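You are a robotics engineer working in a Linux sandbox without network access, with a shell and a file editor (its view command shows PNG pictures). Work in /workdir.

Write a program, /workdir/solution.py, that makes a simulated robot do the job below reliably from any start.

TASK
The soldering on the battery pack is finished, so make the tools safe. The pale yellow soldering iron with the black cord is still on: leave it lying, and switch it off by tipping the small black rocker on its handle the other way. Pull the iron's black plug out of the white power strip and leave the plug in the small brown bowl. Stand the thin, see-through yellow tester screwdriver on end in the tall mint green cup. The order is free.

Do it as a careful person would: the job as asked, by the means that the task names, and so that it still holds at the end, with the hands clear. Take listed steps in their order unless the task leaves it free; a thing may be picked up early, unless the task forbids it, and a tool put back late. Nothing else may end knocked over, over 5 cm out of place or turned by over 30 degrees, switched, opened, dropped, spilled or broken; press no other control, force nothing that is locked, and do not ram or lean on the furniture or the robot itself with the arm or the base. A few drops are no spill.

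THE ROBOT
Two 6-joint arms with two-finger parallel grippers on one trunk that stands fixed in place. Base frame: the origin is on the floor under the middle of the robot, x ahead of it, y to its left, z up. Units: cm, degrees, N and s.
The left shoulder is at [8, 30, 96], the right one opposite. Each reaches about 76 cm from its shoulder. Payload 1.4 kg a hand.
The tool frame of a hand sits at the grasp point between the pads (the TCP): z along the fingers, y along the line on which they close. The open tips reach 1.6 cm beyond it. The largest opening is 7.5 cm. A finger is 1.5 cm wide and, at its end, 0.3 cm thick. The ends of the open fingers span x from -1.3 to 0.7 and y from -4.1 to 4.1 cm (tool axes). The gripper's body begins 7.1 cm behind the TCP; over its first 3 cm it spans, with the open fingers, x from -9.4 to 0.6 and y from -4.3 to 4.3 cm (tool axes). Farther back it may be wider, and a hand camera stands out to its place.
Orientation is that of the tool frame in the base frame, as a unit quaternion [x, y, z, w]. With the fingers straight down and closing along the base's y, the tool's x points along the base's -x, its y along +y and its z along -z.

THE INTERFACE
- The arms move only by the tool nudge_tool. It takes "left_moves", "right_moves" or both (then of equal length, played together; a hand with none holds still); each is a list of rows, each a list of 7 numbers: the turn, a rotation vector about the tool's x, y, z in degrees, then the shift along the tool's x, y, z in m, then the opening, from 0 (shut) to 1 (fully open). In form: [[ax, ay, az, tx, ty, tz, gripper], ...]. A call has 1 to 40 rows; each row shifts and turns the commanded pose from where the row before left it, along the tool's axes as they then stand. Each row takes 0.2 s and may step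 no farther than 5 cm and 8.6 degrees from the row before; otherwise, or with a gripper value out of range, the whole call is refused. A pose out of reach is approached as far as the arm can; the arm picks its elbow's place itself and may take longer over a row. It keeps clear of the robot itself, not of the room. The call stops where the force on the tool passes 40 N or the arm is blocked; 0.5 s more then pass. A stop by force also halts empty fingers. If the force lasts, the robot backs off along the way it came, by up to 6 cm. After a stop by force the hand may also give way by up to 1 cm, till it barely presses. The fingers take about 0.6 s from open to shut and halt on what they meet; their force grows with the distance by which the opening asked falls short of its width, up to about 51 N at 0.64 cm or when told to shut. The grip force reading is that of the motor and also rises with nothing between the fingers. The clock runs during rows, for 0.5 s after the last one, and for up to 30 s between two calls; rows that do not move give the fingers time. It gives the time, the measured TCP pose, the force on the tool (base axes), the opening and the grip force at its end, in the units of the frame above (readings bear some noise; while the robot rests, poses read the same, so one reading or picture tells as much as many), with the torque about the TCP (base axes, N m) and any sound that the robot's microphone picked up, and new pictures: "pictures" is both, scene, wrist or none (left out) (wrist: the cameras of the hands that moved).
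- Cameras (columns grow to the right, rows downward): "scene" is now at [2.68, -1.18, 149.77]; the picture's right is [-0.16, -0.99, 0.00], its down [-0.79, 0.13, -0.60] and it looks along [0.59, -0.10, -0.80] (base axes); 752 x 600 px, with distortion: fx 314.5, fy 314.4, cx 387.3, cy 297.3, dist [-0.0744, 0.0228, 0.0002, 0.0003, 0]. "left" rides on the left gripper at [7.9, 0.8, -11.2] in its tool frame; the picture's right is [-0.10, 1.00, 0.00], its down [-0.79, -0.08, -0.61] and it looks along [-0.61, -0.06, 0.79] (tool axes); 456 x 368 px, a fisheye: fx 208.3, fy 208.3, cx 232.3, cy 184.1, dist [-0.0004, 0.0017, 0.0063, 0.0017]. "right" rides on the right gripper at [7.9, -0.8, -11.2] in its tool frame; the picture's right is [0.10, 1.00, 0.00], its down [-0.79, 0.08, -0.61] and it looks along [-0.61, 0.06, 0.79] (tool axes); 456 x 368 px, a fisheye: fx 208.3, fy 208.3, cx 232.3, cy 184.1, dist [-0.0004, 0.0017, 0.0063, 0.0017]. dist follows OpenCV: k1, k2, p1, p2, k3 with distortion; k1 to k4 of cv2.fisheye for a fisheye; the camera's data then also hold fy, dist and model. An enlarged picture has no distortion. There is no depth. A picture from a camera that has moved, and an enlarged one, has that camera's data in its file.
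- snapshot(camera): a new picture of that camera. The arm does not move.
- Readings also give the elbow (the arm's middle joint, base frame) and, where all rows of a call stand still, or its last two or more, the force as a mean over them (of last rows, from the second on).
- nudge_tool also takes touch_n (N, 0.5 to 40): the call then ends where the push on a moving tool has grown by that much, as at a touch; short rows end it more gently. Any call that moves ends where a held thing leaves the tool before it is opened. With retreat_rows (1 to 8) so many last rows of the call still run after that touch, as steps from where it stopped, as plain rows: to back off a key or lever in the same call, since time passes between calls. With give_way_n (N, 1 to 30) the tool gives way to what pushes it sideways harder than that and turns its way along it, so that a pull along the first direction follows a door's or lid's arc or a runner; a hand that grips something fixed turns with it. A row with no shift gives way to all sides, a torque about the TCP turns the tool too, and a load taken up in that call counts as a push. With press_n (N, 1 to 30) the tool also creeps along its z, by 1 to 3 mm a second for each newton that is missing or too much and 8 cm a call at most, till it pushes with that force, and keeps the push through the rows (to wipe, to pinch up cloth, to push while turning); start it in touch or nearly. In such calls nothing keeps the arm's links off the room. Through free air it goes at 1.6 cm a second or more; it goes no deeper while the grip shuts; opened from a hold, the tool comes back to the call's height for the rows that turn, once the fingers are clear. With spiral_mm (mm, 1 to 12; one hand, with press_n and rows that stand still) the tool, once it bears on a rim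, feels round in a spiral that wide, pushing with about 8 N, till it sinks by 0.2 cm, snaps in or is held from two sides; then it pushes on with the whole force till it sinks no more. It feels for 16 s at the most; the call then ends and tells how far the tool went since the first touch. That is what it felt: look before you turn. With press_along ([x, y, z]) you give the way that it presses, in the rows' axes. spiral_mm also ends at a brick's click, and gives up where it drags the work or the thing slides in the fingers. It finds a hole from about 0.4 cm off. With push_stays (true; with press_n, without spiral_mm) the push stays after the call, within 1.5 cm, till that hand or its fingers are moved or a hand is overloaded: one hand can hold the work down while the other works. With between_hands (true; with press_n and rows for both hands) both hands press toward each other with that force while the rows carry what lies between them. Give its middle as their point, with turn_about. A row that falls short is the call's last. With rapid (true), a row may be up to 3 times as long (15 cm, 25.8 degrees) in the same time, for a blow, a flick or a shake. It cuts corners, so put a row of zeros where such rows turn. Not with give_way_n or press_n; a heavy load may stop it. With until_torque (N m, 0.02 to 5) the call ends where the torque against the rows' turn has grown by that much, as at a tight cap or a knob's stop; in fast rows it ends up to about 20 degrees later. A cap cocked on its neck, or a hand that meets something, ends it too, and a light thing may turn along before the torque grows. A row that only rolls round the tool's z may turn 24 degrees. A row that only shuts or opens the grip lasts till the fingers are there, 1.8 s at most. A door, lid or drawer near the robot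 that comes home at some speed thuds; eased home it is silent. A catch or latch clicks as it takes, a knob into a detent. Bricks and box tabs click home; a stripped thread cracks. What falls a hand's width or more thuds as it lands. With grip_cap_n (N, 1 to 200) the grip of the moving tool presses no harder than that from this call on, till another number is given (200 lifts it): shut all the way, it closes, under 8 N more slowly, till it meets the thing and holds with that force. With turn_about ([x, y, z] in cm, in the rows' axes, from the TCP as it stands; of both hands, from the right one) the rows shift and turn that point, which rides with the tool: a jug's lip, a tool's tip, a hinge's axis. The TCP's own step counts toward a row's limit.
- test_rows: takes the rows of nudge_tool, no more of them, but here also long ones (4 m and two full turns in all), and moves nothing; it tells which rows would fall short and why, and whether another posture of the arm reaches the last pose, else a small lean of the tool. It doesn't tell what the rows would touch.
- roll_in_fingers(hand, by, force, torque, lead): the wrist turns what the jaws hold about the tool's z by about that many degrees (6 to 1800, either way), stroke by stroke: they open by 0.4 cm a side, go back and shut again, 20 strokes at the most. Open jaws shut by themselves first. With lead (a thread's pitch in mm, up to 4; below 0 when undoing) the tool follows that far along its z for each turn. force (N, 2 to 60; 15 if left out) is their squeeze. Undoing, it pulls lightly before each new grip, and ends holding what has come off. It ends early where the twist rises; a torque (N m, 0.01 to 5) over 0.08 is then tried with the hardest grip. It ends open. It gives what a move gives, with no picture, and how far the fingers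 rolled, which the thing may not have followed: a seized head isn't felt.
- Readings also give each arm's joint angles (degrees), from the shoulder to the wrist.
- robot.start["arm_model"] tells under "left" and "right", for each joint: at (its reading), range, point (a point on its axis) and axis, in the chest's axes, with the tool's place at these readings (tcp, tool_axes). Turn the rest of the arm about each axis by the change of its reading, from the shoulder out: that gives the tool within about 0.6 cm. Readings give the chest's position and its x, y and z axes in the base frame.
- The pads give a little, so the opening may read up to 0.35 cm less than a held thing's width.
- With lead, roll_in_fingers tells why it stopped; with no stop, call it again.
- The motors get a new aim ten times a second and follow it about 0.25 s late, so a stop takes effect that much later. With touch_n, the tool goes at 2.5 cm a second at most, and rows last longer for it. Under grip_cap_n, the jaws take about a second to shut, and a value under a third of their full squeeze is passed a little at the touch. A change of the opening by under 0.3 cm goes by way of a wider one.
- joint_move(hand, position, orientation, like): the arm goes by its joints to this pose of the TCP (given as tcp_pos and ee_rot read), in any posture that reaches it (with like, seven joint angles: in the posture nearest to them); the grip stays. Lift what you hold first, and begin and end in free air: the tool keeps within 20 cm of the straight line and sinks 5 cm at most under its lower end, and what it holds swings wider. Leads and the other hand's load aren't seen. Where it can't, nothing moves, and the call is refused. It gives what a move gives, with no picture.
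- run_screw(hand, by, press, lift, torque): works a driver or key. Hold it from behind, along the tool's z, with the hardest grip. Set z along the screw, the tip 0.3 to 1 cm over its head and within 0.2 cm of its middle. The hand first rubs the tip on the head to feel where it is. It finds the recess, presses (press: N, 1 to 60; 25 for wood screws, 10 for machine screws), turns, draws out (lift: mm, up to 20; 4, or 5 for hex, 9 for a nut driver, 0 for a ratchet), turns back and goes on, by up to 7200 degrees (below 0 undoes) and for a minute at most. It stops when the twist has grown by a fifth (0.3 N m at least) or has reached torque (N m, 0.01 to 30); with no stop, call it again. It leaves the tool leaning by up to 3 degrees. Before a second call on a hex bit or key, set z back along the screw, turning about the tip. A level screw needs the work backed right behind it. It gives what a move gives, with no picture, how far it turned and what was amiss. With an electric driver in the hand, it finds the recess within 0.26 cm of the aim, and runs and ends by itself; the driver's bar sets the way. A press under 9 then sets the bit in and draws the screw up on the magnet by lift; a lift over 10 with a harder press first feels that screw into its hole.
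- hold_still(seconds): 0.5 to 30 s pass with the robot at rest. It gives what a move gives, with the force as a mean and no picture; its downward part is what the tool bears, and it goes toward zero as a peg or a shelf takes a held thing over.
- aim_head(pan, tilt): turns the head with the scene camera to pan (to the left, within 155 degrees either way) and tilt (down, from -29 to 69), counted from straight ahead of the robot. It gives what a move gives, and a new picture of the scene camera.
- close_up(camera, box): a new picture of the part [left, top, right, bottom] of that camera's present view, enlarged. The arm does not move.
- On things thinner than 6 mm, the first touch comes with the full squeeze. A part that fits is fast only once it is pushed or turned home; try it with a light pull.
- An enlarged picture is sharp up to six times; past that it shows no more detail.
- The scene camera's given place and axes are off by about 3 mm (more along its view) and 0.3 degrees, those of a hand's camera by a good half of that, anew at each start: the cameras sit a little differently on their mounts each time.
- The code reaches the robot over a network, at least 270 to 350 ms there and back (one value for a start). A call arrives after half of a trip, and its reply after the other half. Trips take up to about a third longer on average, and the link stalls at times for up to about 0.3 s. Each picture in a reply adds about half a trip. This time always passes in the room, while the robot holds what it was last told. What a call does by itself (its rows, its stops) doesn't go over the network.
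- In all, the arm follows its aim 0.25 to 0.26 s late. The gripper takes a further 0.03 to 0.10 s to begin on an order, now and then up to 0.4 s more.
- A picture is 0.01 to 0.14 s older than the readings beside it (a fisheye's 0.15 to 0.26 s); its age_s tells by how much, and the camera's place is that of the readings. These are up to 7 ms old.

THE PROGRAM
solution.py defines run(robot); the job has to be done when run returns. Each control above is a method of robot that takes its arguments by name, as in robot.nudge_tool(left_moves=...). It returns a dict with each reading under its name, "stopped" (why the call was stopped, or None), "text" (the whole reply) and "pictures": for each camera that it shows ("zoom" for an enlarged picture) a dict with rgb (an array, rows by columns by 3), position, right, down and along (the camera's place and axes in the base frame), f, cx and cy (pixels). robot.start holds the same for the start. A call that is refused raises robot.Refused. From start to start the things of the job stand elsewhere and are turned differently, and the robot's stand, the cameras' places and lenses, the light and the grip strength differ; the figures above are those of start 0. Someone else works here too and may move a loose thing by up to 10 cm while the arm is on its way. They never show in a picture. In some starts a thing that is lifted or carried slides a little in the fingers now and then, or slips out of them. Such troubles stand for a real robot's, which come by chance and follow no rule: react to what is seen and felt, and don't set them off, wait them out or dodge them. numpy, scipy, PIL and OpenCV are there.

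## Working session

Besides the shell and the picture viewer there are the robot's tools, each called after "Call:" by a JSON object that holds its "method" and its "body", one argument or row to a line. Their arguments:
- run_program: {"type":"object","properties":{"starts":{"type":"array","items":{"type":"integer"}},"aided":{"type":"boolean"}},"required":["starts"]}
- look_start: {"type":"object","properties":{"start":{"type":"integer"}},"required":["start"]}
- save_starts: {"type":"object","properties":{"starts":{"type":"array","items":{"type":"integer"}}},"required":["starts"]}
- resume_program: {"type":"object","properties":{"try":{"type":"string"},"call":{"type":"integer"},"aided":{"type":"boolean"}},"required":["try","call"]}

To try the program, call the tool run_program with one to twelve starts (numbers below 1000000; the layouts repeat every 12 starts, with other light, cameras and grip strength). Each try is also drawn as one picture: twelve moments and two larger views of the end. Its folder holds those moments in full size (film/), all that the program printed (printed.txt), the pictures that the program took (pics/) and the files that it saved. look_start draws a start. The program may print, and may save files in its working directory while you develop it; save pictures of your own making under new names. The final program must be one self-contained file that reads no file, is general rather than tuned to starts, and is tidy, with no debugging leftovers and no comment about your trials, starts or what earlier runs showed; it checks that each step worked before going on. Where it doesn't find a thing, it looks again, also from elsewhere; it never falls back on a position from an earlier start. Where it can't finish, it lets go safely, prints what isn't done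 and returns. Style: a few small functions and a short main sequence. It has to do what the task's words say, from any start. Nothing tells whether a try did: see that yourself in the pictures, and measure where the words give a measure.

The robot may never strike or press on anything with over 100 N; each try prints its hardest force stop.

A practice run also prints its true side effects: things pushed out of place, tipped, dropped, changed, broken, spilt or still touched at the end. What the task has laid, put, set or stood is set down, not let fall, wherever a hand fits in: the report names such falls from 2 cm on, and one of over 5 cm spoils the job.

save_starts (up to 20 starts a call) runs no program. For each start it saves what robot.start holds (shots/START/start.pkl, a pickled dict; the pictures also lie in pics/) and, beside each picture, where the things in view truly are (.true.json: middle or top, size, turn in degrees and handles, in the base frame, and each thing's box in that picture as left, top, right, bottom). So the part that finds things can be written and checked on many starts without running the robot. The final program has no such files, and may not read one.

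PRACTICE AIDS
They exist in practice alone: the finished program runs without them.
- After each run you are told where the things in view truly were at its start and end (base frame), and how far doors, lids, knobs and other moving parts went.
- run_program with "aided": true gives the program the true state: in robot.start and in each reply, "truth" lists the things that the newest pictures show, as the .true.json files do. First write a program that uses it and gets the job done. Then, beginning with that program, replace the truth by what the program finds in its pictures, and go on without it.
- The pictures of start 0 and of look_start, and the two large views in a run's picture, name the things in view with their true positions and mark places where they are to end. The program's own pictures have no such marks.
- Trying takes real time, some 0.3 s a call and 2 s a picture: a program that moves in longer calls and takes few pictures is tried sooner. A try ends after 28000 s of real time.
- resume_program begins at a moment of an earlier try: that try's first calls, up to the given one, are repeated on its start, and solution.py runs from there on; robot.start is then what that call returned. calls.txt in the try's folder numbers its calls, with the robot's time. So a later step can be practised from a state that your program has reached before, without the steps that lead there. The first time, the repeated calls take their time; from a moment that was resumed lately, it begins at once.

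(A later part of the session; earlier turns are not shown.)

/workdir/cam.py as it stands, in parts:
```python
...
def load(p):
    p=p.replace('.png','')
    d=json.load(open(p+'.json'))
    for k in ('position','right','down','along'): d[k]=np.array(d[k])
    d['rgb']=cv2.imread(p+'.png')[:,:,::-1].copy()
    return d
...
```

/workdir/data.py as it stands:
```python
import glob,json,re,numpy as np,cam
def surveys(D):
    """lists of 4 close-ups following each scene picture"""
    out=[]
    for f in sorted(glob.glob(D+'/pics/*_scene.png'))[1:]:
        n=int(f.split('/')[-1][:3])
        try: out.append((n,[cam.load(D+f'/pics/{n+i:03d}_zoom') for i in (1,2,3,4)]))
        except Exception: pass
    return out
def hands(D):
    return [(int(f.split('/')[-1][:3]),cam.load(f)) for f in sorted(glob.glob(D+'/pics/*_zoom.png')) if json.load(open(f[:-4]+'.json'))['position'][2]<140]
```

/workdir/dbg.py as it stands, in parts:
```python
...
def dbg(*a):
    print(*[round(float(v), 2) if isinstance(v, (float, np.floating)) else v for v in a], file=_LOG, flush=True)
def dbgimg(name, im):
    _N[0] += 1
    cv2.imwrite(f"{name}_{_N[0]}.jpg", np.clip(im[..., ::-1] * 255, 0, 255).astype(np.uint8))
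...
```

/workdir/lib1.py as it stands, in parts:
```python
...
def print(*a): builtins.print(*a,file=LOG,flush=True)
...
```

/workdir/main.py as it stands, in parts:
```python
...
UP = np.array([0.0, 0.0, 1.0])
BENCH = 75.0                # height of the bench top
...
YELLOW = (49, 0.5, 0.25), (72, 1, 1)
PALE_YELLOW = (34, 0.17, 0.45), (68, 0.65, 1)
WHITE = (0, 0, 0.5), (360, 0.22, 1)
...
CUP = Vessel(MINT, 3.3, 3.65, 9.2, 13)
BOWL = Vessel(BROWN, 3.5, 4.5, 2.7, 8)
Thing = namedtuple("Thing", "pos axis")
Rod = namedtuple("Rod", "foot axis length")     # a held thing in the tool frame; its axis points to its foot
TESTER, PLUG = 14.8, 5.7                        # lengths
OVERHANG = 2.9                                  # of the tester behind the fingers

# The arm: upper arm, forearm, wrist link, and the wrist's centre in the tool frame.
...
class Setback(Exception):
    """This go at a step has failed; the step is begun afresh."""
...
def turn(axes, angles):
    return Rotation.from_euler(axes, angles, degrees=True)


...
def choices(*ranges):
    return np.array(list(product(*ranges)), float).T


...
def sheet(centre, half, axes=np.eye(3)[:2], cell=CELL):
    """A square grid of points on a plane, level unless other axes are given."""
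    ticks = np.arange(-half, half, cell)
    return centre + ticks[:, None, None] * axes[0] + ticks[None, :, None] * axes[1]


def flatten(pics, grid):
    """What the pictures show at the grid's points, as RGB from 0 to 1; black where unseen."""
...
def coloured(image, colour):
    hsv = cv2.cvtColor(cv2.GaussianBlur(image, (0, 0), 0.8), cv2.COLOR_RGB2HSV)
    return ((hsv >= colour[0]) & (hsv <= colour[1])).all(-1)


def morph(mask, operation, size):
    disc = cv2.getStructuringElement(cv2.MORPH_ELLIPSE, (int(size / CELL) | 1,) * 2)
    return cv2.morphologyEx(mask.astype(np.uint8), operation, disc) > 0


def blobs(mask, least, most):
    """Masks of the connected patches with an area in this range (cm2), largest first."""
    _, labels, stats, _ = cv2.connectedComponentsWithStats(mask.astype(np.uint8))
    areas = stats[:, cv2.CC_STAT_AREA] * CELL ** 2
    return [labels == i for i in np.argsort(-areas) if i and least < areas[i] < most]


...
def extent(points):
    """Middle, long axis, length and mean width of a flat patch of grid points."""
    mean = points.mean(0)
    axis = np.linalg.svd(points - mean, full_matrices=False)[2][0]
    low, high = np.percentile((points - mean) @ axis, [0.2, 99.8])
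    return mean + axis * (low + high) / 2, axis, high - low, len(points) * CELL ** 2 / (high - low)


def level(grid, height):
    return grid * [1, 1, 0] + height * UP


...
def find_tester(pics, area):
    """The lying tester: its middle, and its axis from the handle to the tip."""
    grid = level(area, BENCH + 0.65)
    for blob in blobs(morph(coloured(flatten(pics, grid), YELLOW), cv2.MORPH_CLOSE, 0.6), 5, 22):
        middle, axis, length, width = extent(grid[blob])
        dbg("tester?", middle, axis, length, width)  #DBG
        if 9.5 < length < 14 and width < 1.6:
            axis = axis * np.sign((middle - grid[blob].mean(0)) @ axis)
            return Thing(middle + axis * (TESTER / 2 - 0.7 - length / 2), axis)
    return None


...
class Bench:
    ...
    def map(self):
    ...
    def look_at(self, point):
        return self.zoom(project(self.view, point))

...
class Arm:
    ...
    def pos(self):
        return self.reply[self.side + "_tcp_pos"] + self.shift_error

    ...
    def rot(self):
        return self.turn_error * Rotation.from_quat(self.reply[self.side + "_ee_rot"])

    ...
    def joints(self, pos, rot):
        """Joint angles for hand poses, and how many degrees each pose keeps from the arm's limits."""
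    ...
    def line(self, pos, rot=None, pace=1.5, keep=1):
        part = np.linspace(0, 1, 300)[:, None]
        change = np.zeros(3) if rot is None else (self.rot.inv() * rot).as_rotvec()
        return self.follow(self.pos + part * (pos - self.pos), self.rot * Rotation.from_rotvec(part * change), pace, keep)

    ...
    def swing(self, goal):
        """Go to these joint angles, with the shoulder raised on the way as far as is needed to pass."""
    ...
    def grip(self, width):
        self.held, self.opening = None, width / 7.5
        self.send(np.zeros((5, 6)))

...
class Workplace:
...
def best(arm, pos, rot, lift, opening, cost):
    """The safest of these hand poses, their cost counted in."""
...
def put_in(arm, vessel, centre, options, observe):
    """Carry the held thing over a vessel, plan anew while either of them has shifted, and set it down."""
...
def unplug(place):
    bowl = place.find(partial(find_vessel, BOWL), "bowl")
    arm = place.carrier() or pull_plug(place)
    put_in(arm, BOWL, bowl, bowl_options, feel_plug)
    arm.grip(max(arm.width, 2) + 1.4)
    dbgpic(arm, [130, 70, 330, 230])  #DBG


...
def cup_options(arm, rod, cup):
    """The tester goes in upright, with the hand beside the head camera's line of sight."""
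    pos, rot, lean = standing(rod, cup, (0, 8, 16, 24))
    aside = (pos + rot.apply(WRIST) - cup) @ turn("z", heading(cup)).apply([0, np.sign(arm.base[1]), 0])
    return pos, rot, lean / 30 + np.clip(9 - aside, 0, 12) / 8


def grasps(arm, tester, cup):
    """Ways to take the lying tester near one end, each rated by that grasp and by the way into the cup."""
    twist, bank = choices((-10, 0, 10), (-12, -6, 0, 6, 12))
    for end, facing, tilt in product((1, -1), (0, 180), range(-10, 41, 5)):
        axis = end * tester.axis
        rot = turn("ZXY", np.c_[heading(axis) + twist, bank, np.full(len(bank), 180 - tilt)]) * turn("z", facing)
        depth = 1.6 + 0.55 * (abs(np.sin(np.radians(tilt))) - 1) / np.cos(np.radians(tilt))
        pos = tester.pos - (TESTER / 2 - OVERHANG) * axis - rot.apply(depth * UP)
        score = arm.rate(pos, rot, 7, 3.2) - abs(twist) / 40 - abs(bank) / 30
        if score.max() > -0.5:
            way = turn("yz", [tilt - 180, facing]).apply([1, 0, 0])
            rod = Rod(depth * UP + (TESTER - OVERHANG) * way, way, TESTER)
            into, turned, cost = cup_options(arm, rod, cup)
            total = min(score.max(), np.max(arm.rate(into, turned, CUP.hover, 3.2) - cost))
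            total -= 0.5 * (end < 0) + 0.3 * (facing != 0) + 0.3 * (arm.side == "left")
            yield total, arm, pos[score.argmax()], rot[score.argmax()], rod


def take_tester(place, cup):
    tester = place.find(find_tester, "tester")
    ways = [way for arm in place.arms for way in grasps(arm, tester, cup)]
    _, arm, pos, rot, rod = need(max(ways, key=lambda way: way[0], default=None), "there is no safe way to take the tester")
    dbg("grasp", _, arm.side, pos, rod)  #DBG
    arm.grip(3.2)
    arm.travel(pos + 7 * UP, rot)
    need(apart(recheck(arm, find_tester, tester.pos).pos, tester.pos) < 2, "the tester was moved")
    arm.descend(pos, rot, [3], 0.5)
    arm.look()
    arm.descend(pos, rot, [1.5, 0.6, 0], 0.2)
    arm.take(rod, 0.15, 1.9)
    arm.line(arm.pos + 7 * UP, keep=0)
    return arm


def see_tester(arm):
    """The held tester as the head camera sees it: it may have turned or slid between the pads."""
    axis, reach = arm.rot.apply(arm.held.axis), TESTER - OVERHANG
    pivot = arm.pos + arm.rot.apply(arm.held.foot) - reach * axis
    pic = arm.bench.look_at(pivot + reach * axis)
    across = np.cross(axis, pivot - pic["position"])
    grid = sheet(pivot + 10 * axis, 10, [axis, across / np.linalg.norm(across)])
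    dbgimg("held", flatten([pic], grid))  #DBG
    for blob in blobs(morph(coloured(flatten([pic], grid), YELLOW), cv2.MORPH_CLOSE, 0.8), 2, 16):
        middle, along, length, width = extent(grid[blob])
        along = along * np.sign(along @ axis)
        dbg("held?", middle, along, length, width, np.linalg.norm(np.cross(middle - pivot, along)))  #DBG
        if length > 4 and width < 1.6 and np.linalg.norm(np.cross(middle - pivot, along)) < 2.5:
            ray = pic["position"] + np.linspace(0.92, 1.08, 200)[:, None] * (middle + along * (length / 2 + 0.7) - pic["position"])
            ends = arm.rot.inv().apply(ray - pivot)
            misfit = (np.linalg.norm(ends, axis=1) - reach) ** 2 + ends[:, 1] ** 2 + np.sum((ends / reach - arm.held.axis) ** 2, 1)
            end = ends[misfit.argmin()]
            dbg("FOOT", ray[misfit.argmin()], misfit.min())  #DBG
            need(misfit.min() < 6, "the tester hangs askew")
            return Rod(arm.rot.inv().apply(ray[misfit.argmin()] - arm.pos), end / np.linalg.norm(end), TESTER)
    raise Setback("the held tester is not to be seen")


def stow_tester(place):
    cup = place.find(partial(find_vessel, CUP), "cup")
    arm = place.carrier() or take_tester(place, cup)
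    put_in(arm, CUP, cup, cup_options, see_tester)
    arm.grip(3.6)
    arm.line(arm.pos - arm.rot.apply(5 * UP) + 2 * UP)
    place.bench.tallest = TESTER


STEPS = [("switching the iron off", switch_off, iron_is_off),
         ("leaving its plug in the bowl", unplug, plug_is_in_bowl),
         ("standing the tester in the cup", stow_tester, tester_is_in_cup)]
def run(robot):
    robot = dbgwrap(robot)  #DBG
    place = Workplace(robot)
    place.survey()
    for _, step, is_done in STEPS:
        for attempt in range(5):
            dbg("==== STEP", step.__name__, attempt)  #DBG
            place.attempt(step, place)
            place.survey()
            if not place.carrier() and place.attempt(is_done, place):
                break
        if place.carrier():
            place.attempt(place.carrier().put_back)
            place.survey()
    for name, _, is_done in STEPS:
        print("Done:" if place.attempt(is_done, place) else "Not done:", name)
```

```bash
cd /workdir; for s in 120 123 126 130; do echo == $s; awk '/STEP stow_tester 0/{p=1} p' runs/013_start$s/log.txt | grep -E "held|FOOT|TRUE tester|^best|^grasp" | sed 's/  */ /g; s/array//g' | cut -c1-200 | head -12; done; python3 - <<'E'
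import glob,cv2,numpy as np
fs=[f for s in (120,123,126,130) for f in sorted(glob.glob(f'runs/013_start{s}/held_*.jpg'))[:3]]
ims=[cv2.imread(f)[:250,:250] for f in fs]
for i,f in zip(ims,fs): cv2.putText(i,f[9:],(2,12),0,.4,(0,0,255))
while len(ims)%5: ims.append(ims[0]*0)
cv2.imwrite('pics/a.png',cv2.resize(np.vstack([np.hstack(ims[i:i+5]) for i in range(0,len(ims),5)]),None,fx=1.4,fy=1.4))
E
```

```text
== 120
grasp 1.69 right [47.5 3.16 76.78] Rod(foot=([-10.79, 0. , 6.28]), axis=([-0.91, 0. , 0.42]), length=14.8)
 TRUE tester (47.9, 8.1, 75.7, -97.0, 1) [75.0, 76.4]
best right [54.15 -8.76 87.93] 90.0 65.0 [ 5.14 58.17 60.39 49.46 -67.18 103.52] 1.85 0.31
 TRUE tester (53.6, -6.3, 95.5, -5.0, 90) [88.1, 103.0]
held? [53.63 -6.26 95.1 ] [-0.02 -0.03 -1. ] 9.39 0.57 0.25
FOOT [54.39 -6.49 88.67] 1.4
held Rod(foot=([-10.79, 0. , 6.28]), axis=([-0.91, 0. , 0.42]), length=14.8) Rod(foot=([-10.08, 0.9 , 5.92]), axis=([-0.9 , 0.08, 0.42]), length=14.8)
 TRUE tester (53.4, -7.4, 82.8, -95.0, 92) [75.4, 90.2]
 TRUE tester (53.9, -8.7, 81.8, -99.0, 121) [75.0, 88.5]
== 123
grasp 2.0 right [47.11 4.74 76.73] Rod(foot=([-9.75, 0. , 8.14]), axis=([-0.82, 0. , 0.57]), length=14.8)
best right [ 54.41 -18.11 88.15] 80.0 55.0 [ -5.86 51.13 63.13 60.94 -51.33 97.19] 2.0 0.29
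 TRUE tester (54.3, -18.5, 95.6, 153.0, 89) [88.2, 103.1]
held? [ 54.33 -18. 96.84] [ 0.06 -0.02 -1. ] 4.72 0.56 0.02
FOOT [ 57.36 -18.98 90.69] 11.56
 TRUE tester (17.8, -64.9, 98.3, 111.0, 18) [95.4, 101.2]
best right [ 54.41 -18.11 88.15] 80.0 55.0 [ -4.52 53.28 60.13 63.31 -52.07 98.54] 2.0 0.13
 TRUE tester (54.2, -18.0, 94.7, 70.0, 89) [87.3, 102.1]
held? [ 54.37 -17.5 95.98] [-0.01 -0.04 -1. ] 4.74 0.64 0.13
FOOT [ 57.1 -18.48 89.86] 13.1
 TRUE tester (17.8, -64.9, 98.4, 111.0, 18) [95.5, 101.3]
best right [ 54.41 -18.11 88.15] 80.0 55.0 [ -4.31 53.17 60.32 63.33 -52.2 98.28] 2.0 0.13
== 126
grasp 1.73 right [53.39 0.61 76.76] Rod(foot=([-10.31, 0. , 7.23]), axis=([-0.87, 0. , 0.5 ]), length=14.8)
 TRUE tester (54.1, 5.7, 75.7, -94.0, 2) [75.0, 76.4]
best right [ 60.25 -23.61 87.89] 75.63 61.69 [-10.63 62.05 48.49 56.64 -60.97 96.14] 2.0 0.58
 TRUE tester (60.0, -21.8, 95.7, 175.0, 91) [88.3, 103.2]
held? [ 59.58 -21.63 97.15] [ 0.16 -0.02 -0.99] 4.11 0.64 0.07
FOOT [ 63.17 -22.8 91.37] 10.89
 TRUE tester (18.5, -62.5, 98.7, 114.0, 16) [95.9, 101.4]
best right [ 60.66 -22.5 88.02] 65.98 55.07 [ -8.8 54.63 59.82 44.48 -51.11 110.86] 1.78 0.4
 TRUE tester (60.6, -22.3, 94.9, 111.0, 83) [87.4, 102.3]
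held? [ 60.41 -22.11 96.05] [ 0.05 -0.16 -0.99] 3.92 0.84 0.07
SETBACK stow_tester the held tester is not to be seen
 TRUE tester (18.4, -62.7, 98.7, 114.0, 16) [96.0, 101.5]
== 130
grasp 1.73 right [46.63 2.2 76.78] Rod(foot=([-10.79, 0. , 6.28]), axis=([-0.91, 0. , 0.42]), length=14.8)
best right [56.11 -7.62 87.94] 87.76 58.15 [ 5.95 62.15 46.96 59.25 -57.46 103.48] 2.0 0.56
 TRUE tester (56.0, -4.9, 95.5, -114.0, 101) [88.0, 102.9]
held? [55.77 -4.84 95.93] [ 0.06 0.19 -0.98] 8.35 0.62 0.32
FOOT [57.72 -4.01 89.34] 2.51
held Rod(foot=([-10.79, 0. , 6.28]), axis=([-0.91, 0. , 0.42]), length=14.8) Rod(foot=([-7.98, 1.27, 8.74]), axis=([-0.72, 0.12, 0.68]), length=14.8)
best right [55.6 -8.45 87.25] 83.58 47.55 [ 6.35 57.47 50.8 60.57 -47.07 108.58] 2.0 0.29
 TRUE tester (55.5, -7.2, 93.3, -95.0, 91) [85.9, 100.7]
held? [56.02 -7.04 92.58] [ 0.12 0. -0.99] 12.56 0.65 0.5
FOOT [55.54 -6.9 87.17] 0.14
held Rod(foot=([-7.98, 1.27, 8.74]), axis=([-0.72, 0.12, 0.68]), length=14.8) Rod(foot=([-7.49, 0.16, 8.99]), axis=([-0.7 , 0.02, 0.72]), length=14.8)
best right [55.67 -8.45 87.07] 80.07 45.11 [ 7.03 55.07 54.08 56.63 -43.39 106. ] 1.48 0.28
```

View /workdir/pics/a.png

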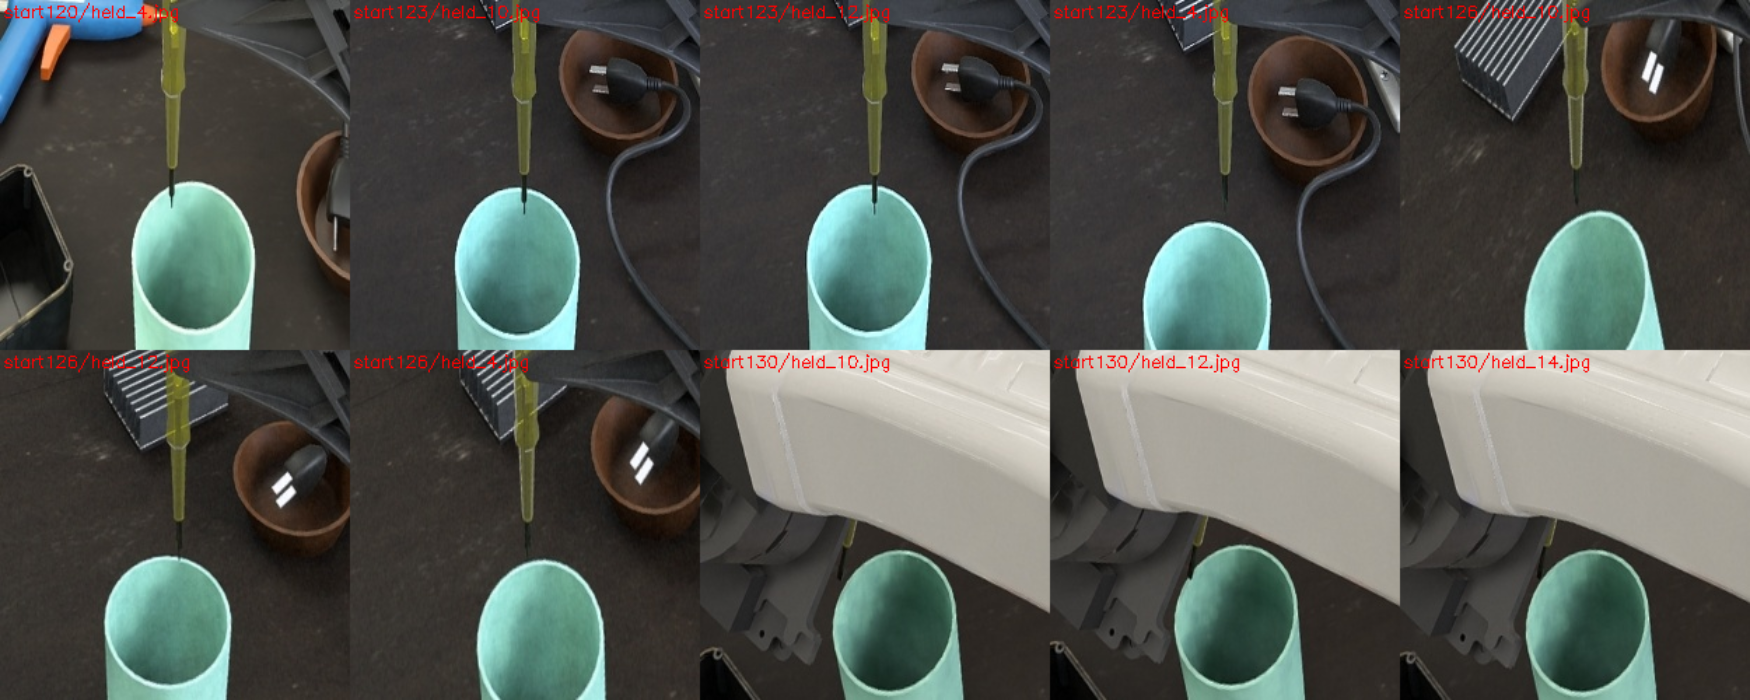

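```bash
cd /workdir; cat > t.py <<'E'
import glob,cv2,numpy as np
from main import *
fs=[f for s in (120,123,126,130) for f in sorted(glob.glob(f'runs/013_start{s}/held_*.jpg'),key=lambda f:int(f.split('_')[-1][:-4]))[:3]]
rows=[]
for col in (None,((49,.5,.25),(72,1,1)),((46,.3,.2),(75,1,1))):
    ims=[]
    for f in fs:
        im=cv2.imread(f)[:170,65:185]
        if col: im=np.dstack([morph(coloured(im[...,::-1].astype(np.float32)/255,col),cv2.MORPH_CLOSE,.8)*255]*3).astype(np.uint8)
        ims.append(im)
    rows.append(np.hstack(ims))
cv2.imwrite('pics/a.png',cv2.resize(np.vstack(rows),None,fx=1.3,fy=1.3))
E
python3 t.py; awk '/STEP stow_tester 0/{p=1} p' runs/013_start130/log.txt | grep -E "held|FOOT|TRUE tester|^best|^grasp" | sed 's/  */ /g; s/array//g' | cut -c1-200 | sed -n 12,22p
```

```text
best right [55.67 -8.45 87.07] 80.07 45.11 [ 7.03 55.07 54.08 56.63 -43.39 106. ] 1.48 0.28
 TRUE tester (56.2, -8.0, 93.3, 162.0, 89) [85.8, 100.7]
held? [55.91 -7.68 95.41] [ 0.11 -0.03 -0.99] 7.34 0.65 0.48
FOOT [58.33 -8.04 88.92] 5.83
held Rod(foot=([-7.49, 0.16, 8.99]), axis=([-0.7 , 0.02, 0.72]), length=14.8) Rod(foot=([-6.34, 1.87, 7.94]), axis=([-0.68, 0.19, 0.71]), length=14.8)
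best right [56.03 -7.82 85.78] -28.04 40.61 [ 36.68 55.93 50.7 56.92 33.79 -94.32] 0.7 2.0
 TRUE tester (57.8, -7.8, 93.8, -108.0, 81) [86.4, 101.1]
SETBACK stow_tester the held tester is not to be seen
 TRUE tester (17.2, -64.1, 97.8, 112.0, 27) [93.8, 101.8]
best right [56.03 -7.82 85.78] -28.04 40.61 [ 36.34 56.63 51.21 54.95 34.42 -94.91] 0.7 2.06
 TRUE tester (58.0, -7.3, 93.1, -108.0, 81) [85.8, 100.5]
```

View /workdir/pics/a.png

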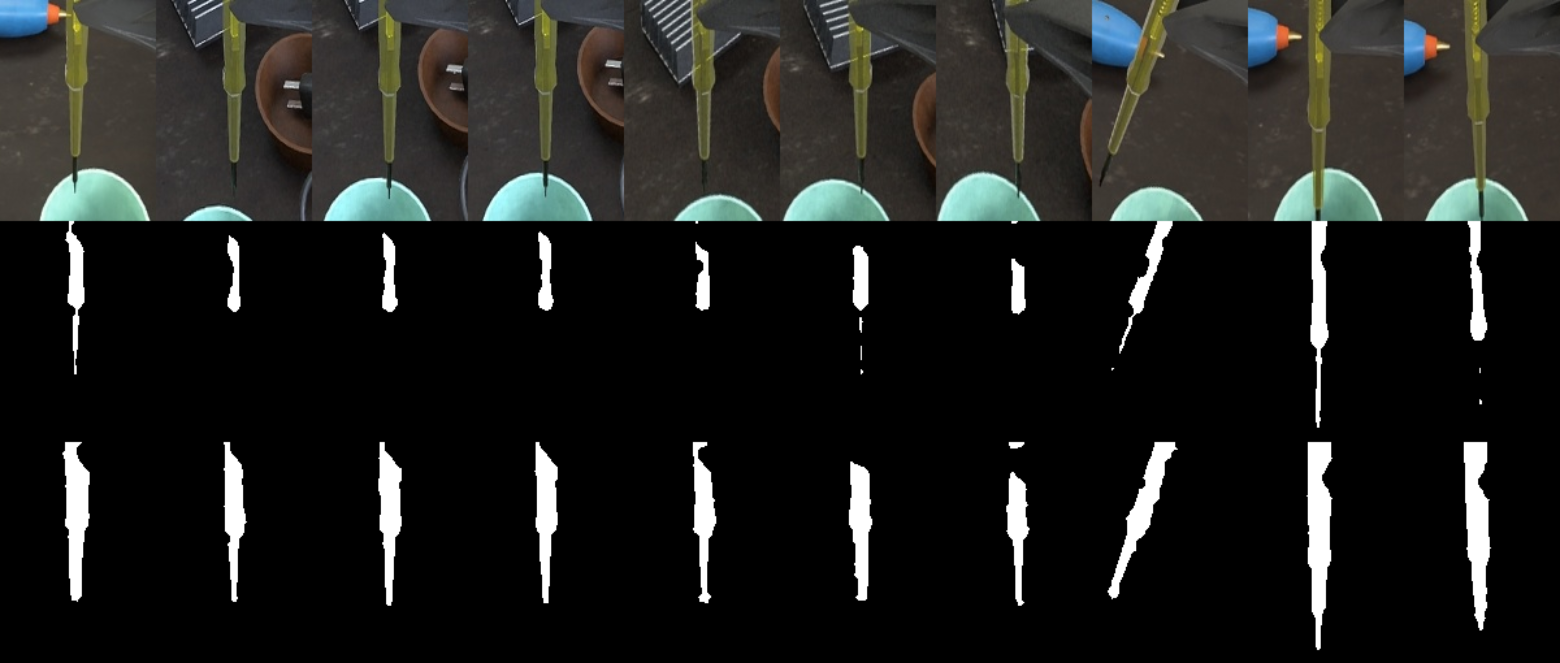

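```bash
cd /workdir; python3 - <<'E'
s=open('main.py').read()
def rep(a,b,n=1):
    global s
    assert s.count(a)>=1,a
    s=s.replace(a,b)
a=s.index('def see_tester'); b=s.index('def stow_tester')
s=s[:a]+'''def see_tester(arm):
    """The held tester as the head camera sees it: it may have turned or slid between the pads."""
    foot, axis = arm.pos + arm.rot.apply(arm.held.foot), arm.rot.apply(arm.held.axis)
    pivot = foot - (TESTER - OVERHANG) * axis
    grid = sheet(pivot + 10 * axis, 11, [axis, np.cross(axis, arm.rot.apply([0, 1, 0]))])
    image = flatten([arm.bench.look_at(foot)], grid)
    dbgimg("held", image)  #DBG
    for blob in blobs(morph(coloured(image, DULL_YELLOW), cv2.MORPH_CLOSE, 0.8), 3, 25):
        middle, along, length, width = extent(grid[blob])
        along = along * np.sign(along @ axis)
        dbg("held?", middle, along, length, width, np.linalg.norm(np.cross(middle - pivot, along)))  #DBG
        if length > 5 and width < 2.2 and np.linalg.norm(np.cross(middle - pivot, along)) < 2.5:
            above = (middle - pivot) @ along
            reach = np.clip(above + length / 2 + BLADE, TESTER - OVERHANG - 0.5, TESTER - 1)
            dbg("FOOT", middle + (reach - above) * along, above + length / 2 + BLADE)  #DBG
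            return Rod(arm.rot.inv().apply(middle + (reach - above) * along - arm.pos), arm.rot.inv().apply(along), TESTER)
    print("The arm hides the held tester; going by the grasp.")
    return arm.held


'''+s[b:]
rep('''PALE_YELLOW =''','''DULL_YELLOW = (46, 0.3, 0.2), (75, 1, 1)
PALE_YELLOW =''')
rep('''OVERHANG = 2.9                                  # of the tester behind the fingers
''','''OVERHANG, BLADE = 2.9, 2.2                      # the tester's part behind the fingers, and its bare tip
''')
rep('np.clip(9 - aside, 0, 12) / 8','np.clip(9 - aside, 0, 9) / 4')
rep('yield total, arm, pos[score.argmax()], rot[score.argmax()], rod','yield total, arm, pos[score.argmax()], rot[score.argmax()], rod, (end, facing, tilt)')
rep('_, arm, pos, rot, rod = need','_, arm, pos, rot, rod, _k = need')
open('main.py','w').write(s)
E
cat > t.py <<'E'
import data,cv2,numpy as np,pickle,time
from main import *
import main
main.dbg=main.dbgimg=lambda *a:None
class Rb: start=pickle.load(open('shots/0/start.pkl','rb')); Refused=KeyError
S=data.surveys('runs/013_start120')
pl=Workplace(Rb); b=pl.bench; b.area=sheet(turn("z",-12).apply([58,0,BENCH]),50); b.pics=S[-1][1]; b.map()
cup=b.vessels[CUP]
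for p in ([47,8],[45,-17],[68,-8]):
  for ang in range(0,360,30):
    t=Thing(np.r_[p,75.65],turn('z',ang).apply([1,0,0]))
    t0=time.time()
    w=[w for a in pl.arms for w in grasps(a,t,cup)]
    w.sort(key=lambda w:-w[0])
    w1=[x for x in w if x[-1][0]==1]
    f=lambda w:(round(float(w[0][0]),2),w[0][1].side,w[0][-1]) if w else None
    print(p,ang,f(w),f(w1) if w1[:1]!=w[:1] and w and w[0][-1][0]<0 else '',round(time.time()-t0,1))
E
python3 t.py 2>&1 | grep -v -i -E "warn|gimbal|as_euler"
```

```text
[47, 8] 0 (1.92, 'right', (1, 0, 25))  2.0
[47, 8] 30 (1.92, 'right', (1, 0, 25))  2.1
[47, 8] 60 (1.92, 'right', (1, 0, 25))  3.2
[47, 8] 90 (1.75, 'right', (1, 0, 25))  3.7
[47, 8] 120 (0.45, 'left', (-1, 0, 30)) (0.44, 'right', (1, 0, 10)) 2.1
[47, 8] 150 (1.11, 'right', (-1, 0, 25)) (0.77, 'left', (1, 180, -10)) 1.8
[47, 8] 180 (1.42, 'right', (-1, 0, 25)) (0.77, 'left', (1, 180, -10)) 1.5
[47, 8] 210 (1.42, 'right', (-1, 0, 25)) (0.8, 'left', (1, 180, 5)) 2.2
[47, 8] 240 (1.42, 'right', (-1, 0, 25)) (1.13, 'left', (1, 180, 10)) 2.7
[47, 8] 270 (1.25, 'right', (-1, 0, 25)) (1.13, 'left', (1, 180, 10)) 2.8
[47, 8] 300 (0.95, 'left', (1, 0, 30))  2.2
[47, 8] 330 (1.61, 'right', (1, 0, 25))  1.9
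[45, -17] 0 (1.92, 'right', (1, 0, 25))  1.8
[45, -17] 30 (1.92, 'right', (1, 0, 25))  0.8
[45, -17] 60 (2.0, 'right', (1, 0, 30))  1.7
[45, -17] 90 (2.0, 'right', (1, 0, 30))  2.3
[45, -17] 120 (1.75, 'right', (1, 0, 25))  2.3
[45, -17] 150 (1.7, 'right', (1, 180, 0))  1.9
[45, -17] 180 (1.42, 'right', (-1, 0, 25)) (1.31, 'right', (1, 180, -10)) 1.4
[45, -17] 210 (1.42, 'right', (-1, 0, 25)) (-0.1, 'right', (1, 180, -5)) 0.7
[45, -17] 240 (1.5, 'right', (-1, 0, 30)) (-0.18, 'right', (1, 180, -5)) 1.7
[45, -17] 270 (1.5, 'right', (-1, 0, 30)) (1.36, 'right', (1, 0, 20)) 2.8
[45, -17] 300 (1.92, 'right', (1, 0, 25))  2.7
[45, -17] 330 (1.92, 'right', (1, 0, 25))  2.0
[68, -8] 0 (-0.06, 'right', (1, 0, 40))  0.2
[68, -8] 30 (0.52, 'right', (1, 0, 40))  0.2
[68, -8] 60 (1.03, 'right', (1, 0, 35))  0.2
[68, -8] 90 None  0.1
[68, -8] 120 None  0.1
[68, -8] 150 (-0.57, 'right', (-1, 0, 35)) None 0.2
[68, -8] 180 (-0.56, 'right', (-1, 0, 40)) None 0.2
[68, -8] 210 (0.02, 'right', (-1, 0, 40)) None 0.2
[68, -8] 240 (0.53, 'right', (-1, 0, 35)) None 0.2
[68, -8] 270 None  0.1
[68, -8] 300 None  0.1
[68, -8] 330 (-0.07, 'right', (1, 0, 35))  0.2
```

```bash
cd /workdir; python3 - <<'E'
s=open('main.py').read()
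def rep(a,b,n=1):
    global s
    assert s.count(a)>=1,a
    s=s.replace(a,b)
rep('rod, (end, facing, tilt)','rod')
rep('_, arm, pos, rot, rod, _k = need','_, arm, pos, rot, rod = need')
rep('choices((-10, 0, 10), (-12, -6, 0, 6, 12))','choices(range(-30, 31, 10), range(-18, 19, 6))')
rep('''            reach = np.clip(above + length / 2 + BLADE, TESTER - OVERHANG - 0.5, TESTER - 1)
''','''            reach = np.clip(above + length / 2 + (BLADE if arm.width > 0.9 else CAP), TESTER - OVERHANG - 0.5, TESTER - 1)
''')
rep('''OVERHANG, BLADE = 2.9, 2.2                      # the tester's part behind the fingers, and its bare tip
''','''CAP, BLADE = 0.7, 2.2                           # the tester's metal ends
OVERHANG = 2.9                                  # of the tester behind the fingers
''')
rep('(TESTER / 2 - 0.7 - length / 2)','(TESTER / 2 - CAP - length / 2)')
rep('''    put_in(arm, BOWL, bowl, bowl_options, feel_plug)
''','''    dbgslip(place, arm, bowl, "plug")  #DBG
    put_in(arm, BOWL, bowl, bowl_options, feel_plug)
''')
rep('''    put_in(arm, CUP, cup, cup_options, see_tester)
''','''    dbgslip(place, arm, cup, "tester")  #DBG
    put_in(arm, CUP, cup, cup_options, see_tester)
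''')
rep('''    for _, step, is_done in STEPS:
        for attempt in range(5):
''','''    for _, step, is_done in STEPS:
        if step.__name__ in _SKIP: continue  #DBG
        for attempt in range(5):
            if attempt >= _MAXTRY: break  #DBG
''')
open('main.py','w').write(s)
E
cat >> dbg.py <<'E'
def dbgslip(place, arm, goal, what):
    if what in _SLIP:
        _SLIP.remove(what)
        rng = np.random.default_rng(int(1000 * abs(sum(place.bench.robot.start["right_tcp_pos"]))))
        part = rng.uniform(0, 0.9)
        if what == "plug":
            arm.line(level(arm.pos + part * (goal - arm.pos), arm.pos[2]))
        else:
            pos, rot, cost = cup_options(arm, arm.held, goal)
            pos, rot = best(arm, pos, rot, 13, 3, cost)
            a = arm.joints(pos + 13 * UP, rot)[0][0]
            arm.swing(arm.angles + part * (a - arm.angles))
        arm.grip(4)
        arm.line(arm.pos - arm.rot.apply(3 * UP))
        raise Setback("test slip")
E
cat > build.sh <<'E'
#!/bin/bash
# dev build: debug helpers appended; "final": debug lines stripped
cd /workdir
if [ "$1" = final ]; then grep -v '#DBG' main.py > solution.py; else (cat main.py dbg.py; echo "_SKIP='$SKIP'; _SLIP='$SLIP'.split(); _MAXTRY=${MAXTRY:-9}") > solution.py; fi
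python3 -m py_compile solution.py
E
SKIP="switch_off stow_tester" SLIP=plug MAXTRY=1 ./build.sh
```

```text
(no output)
```

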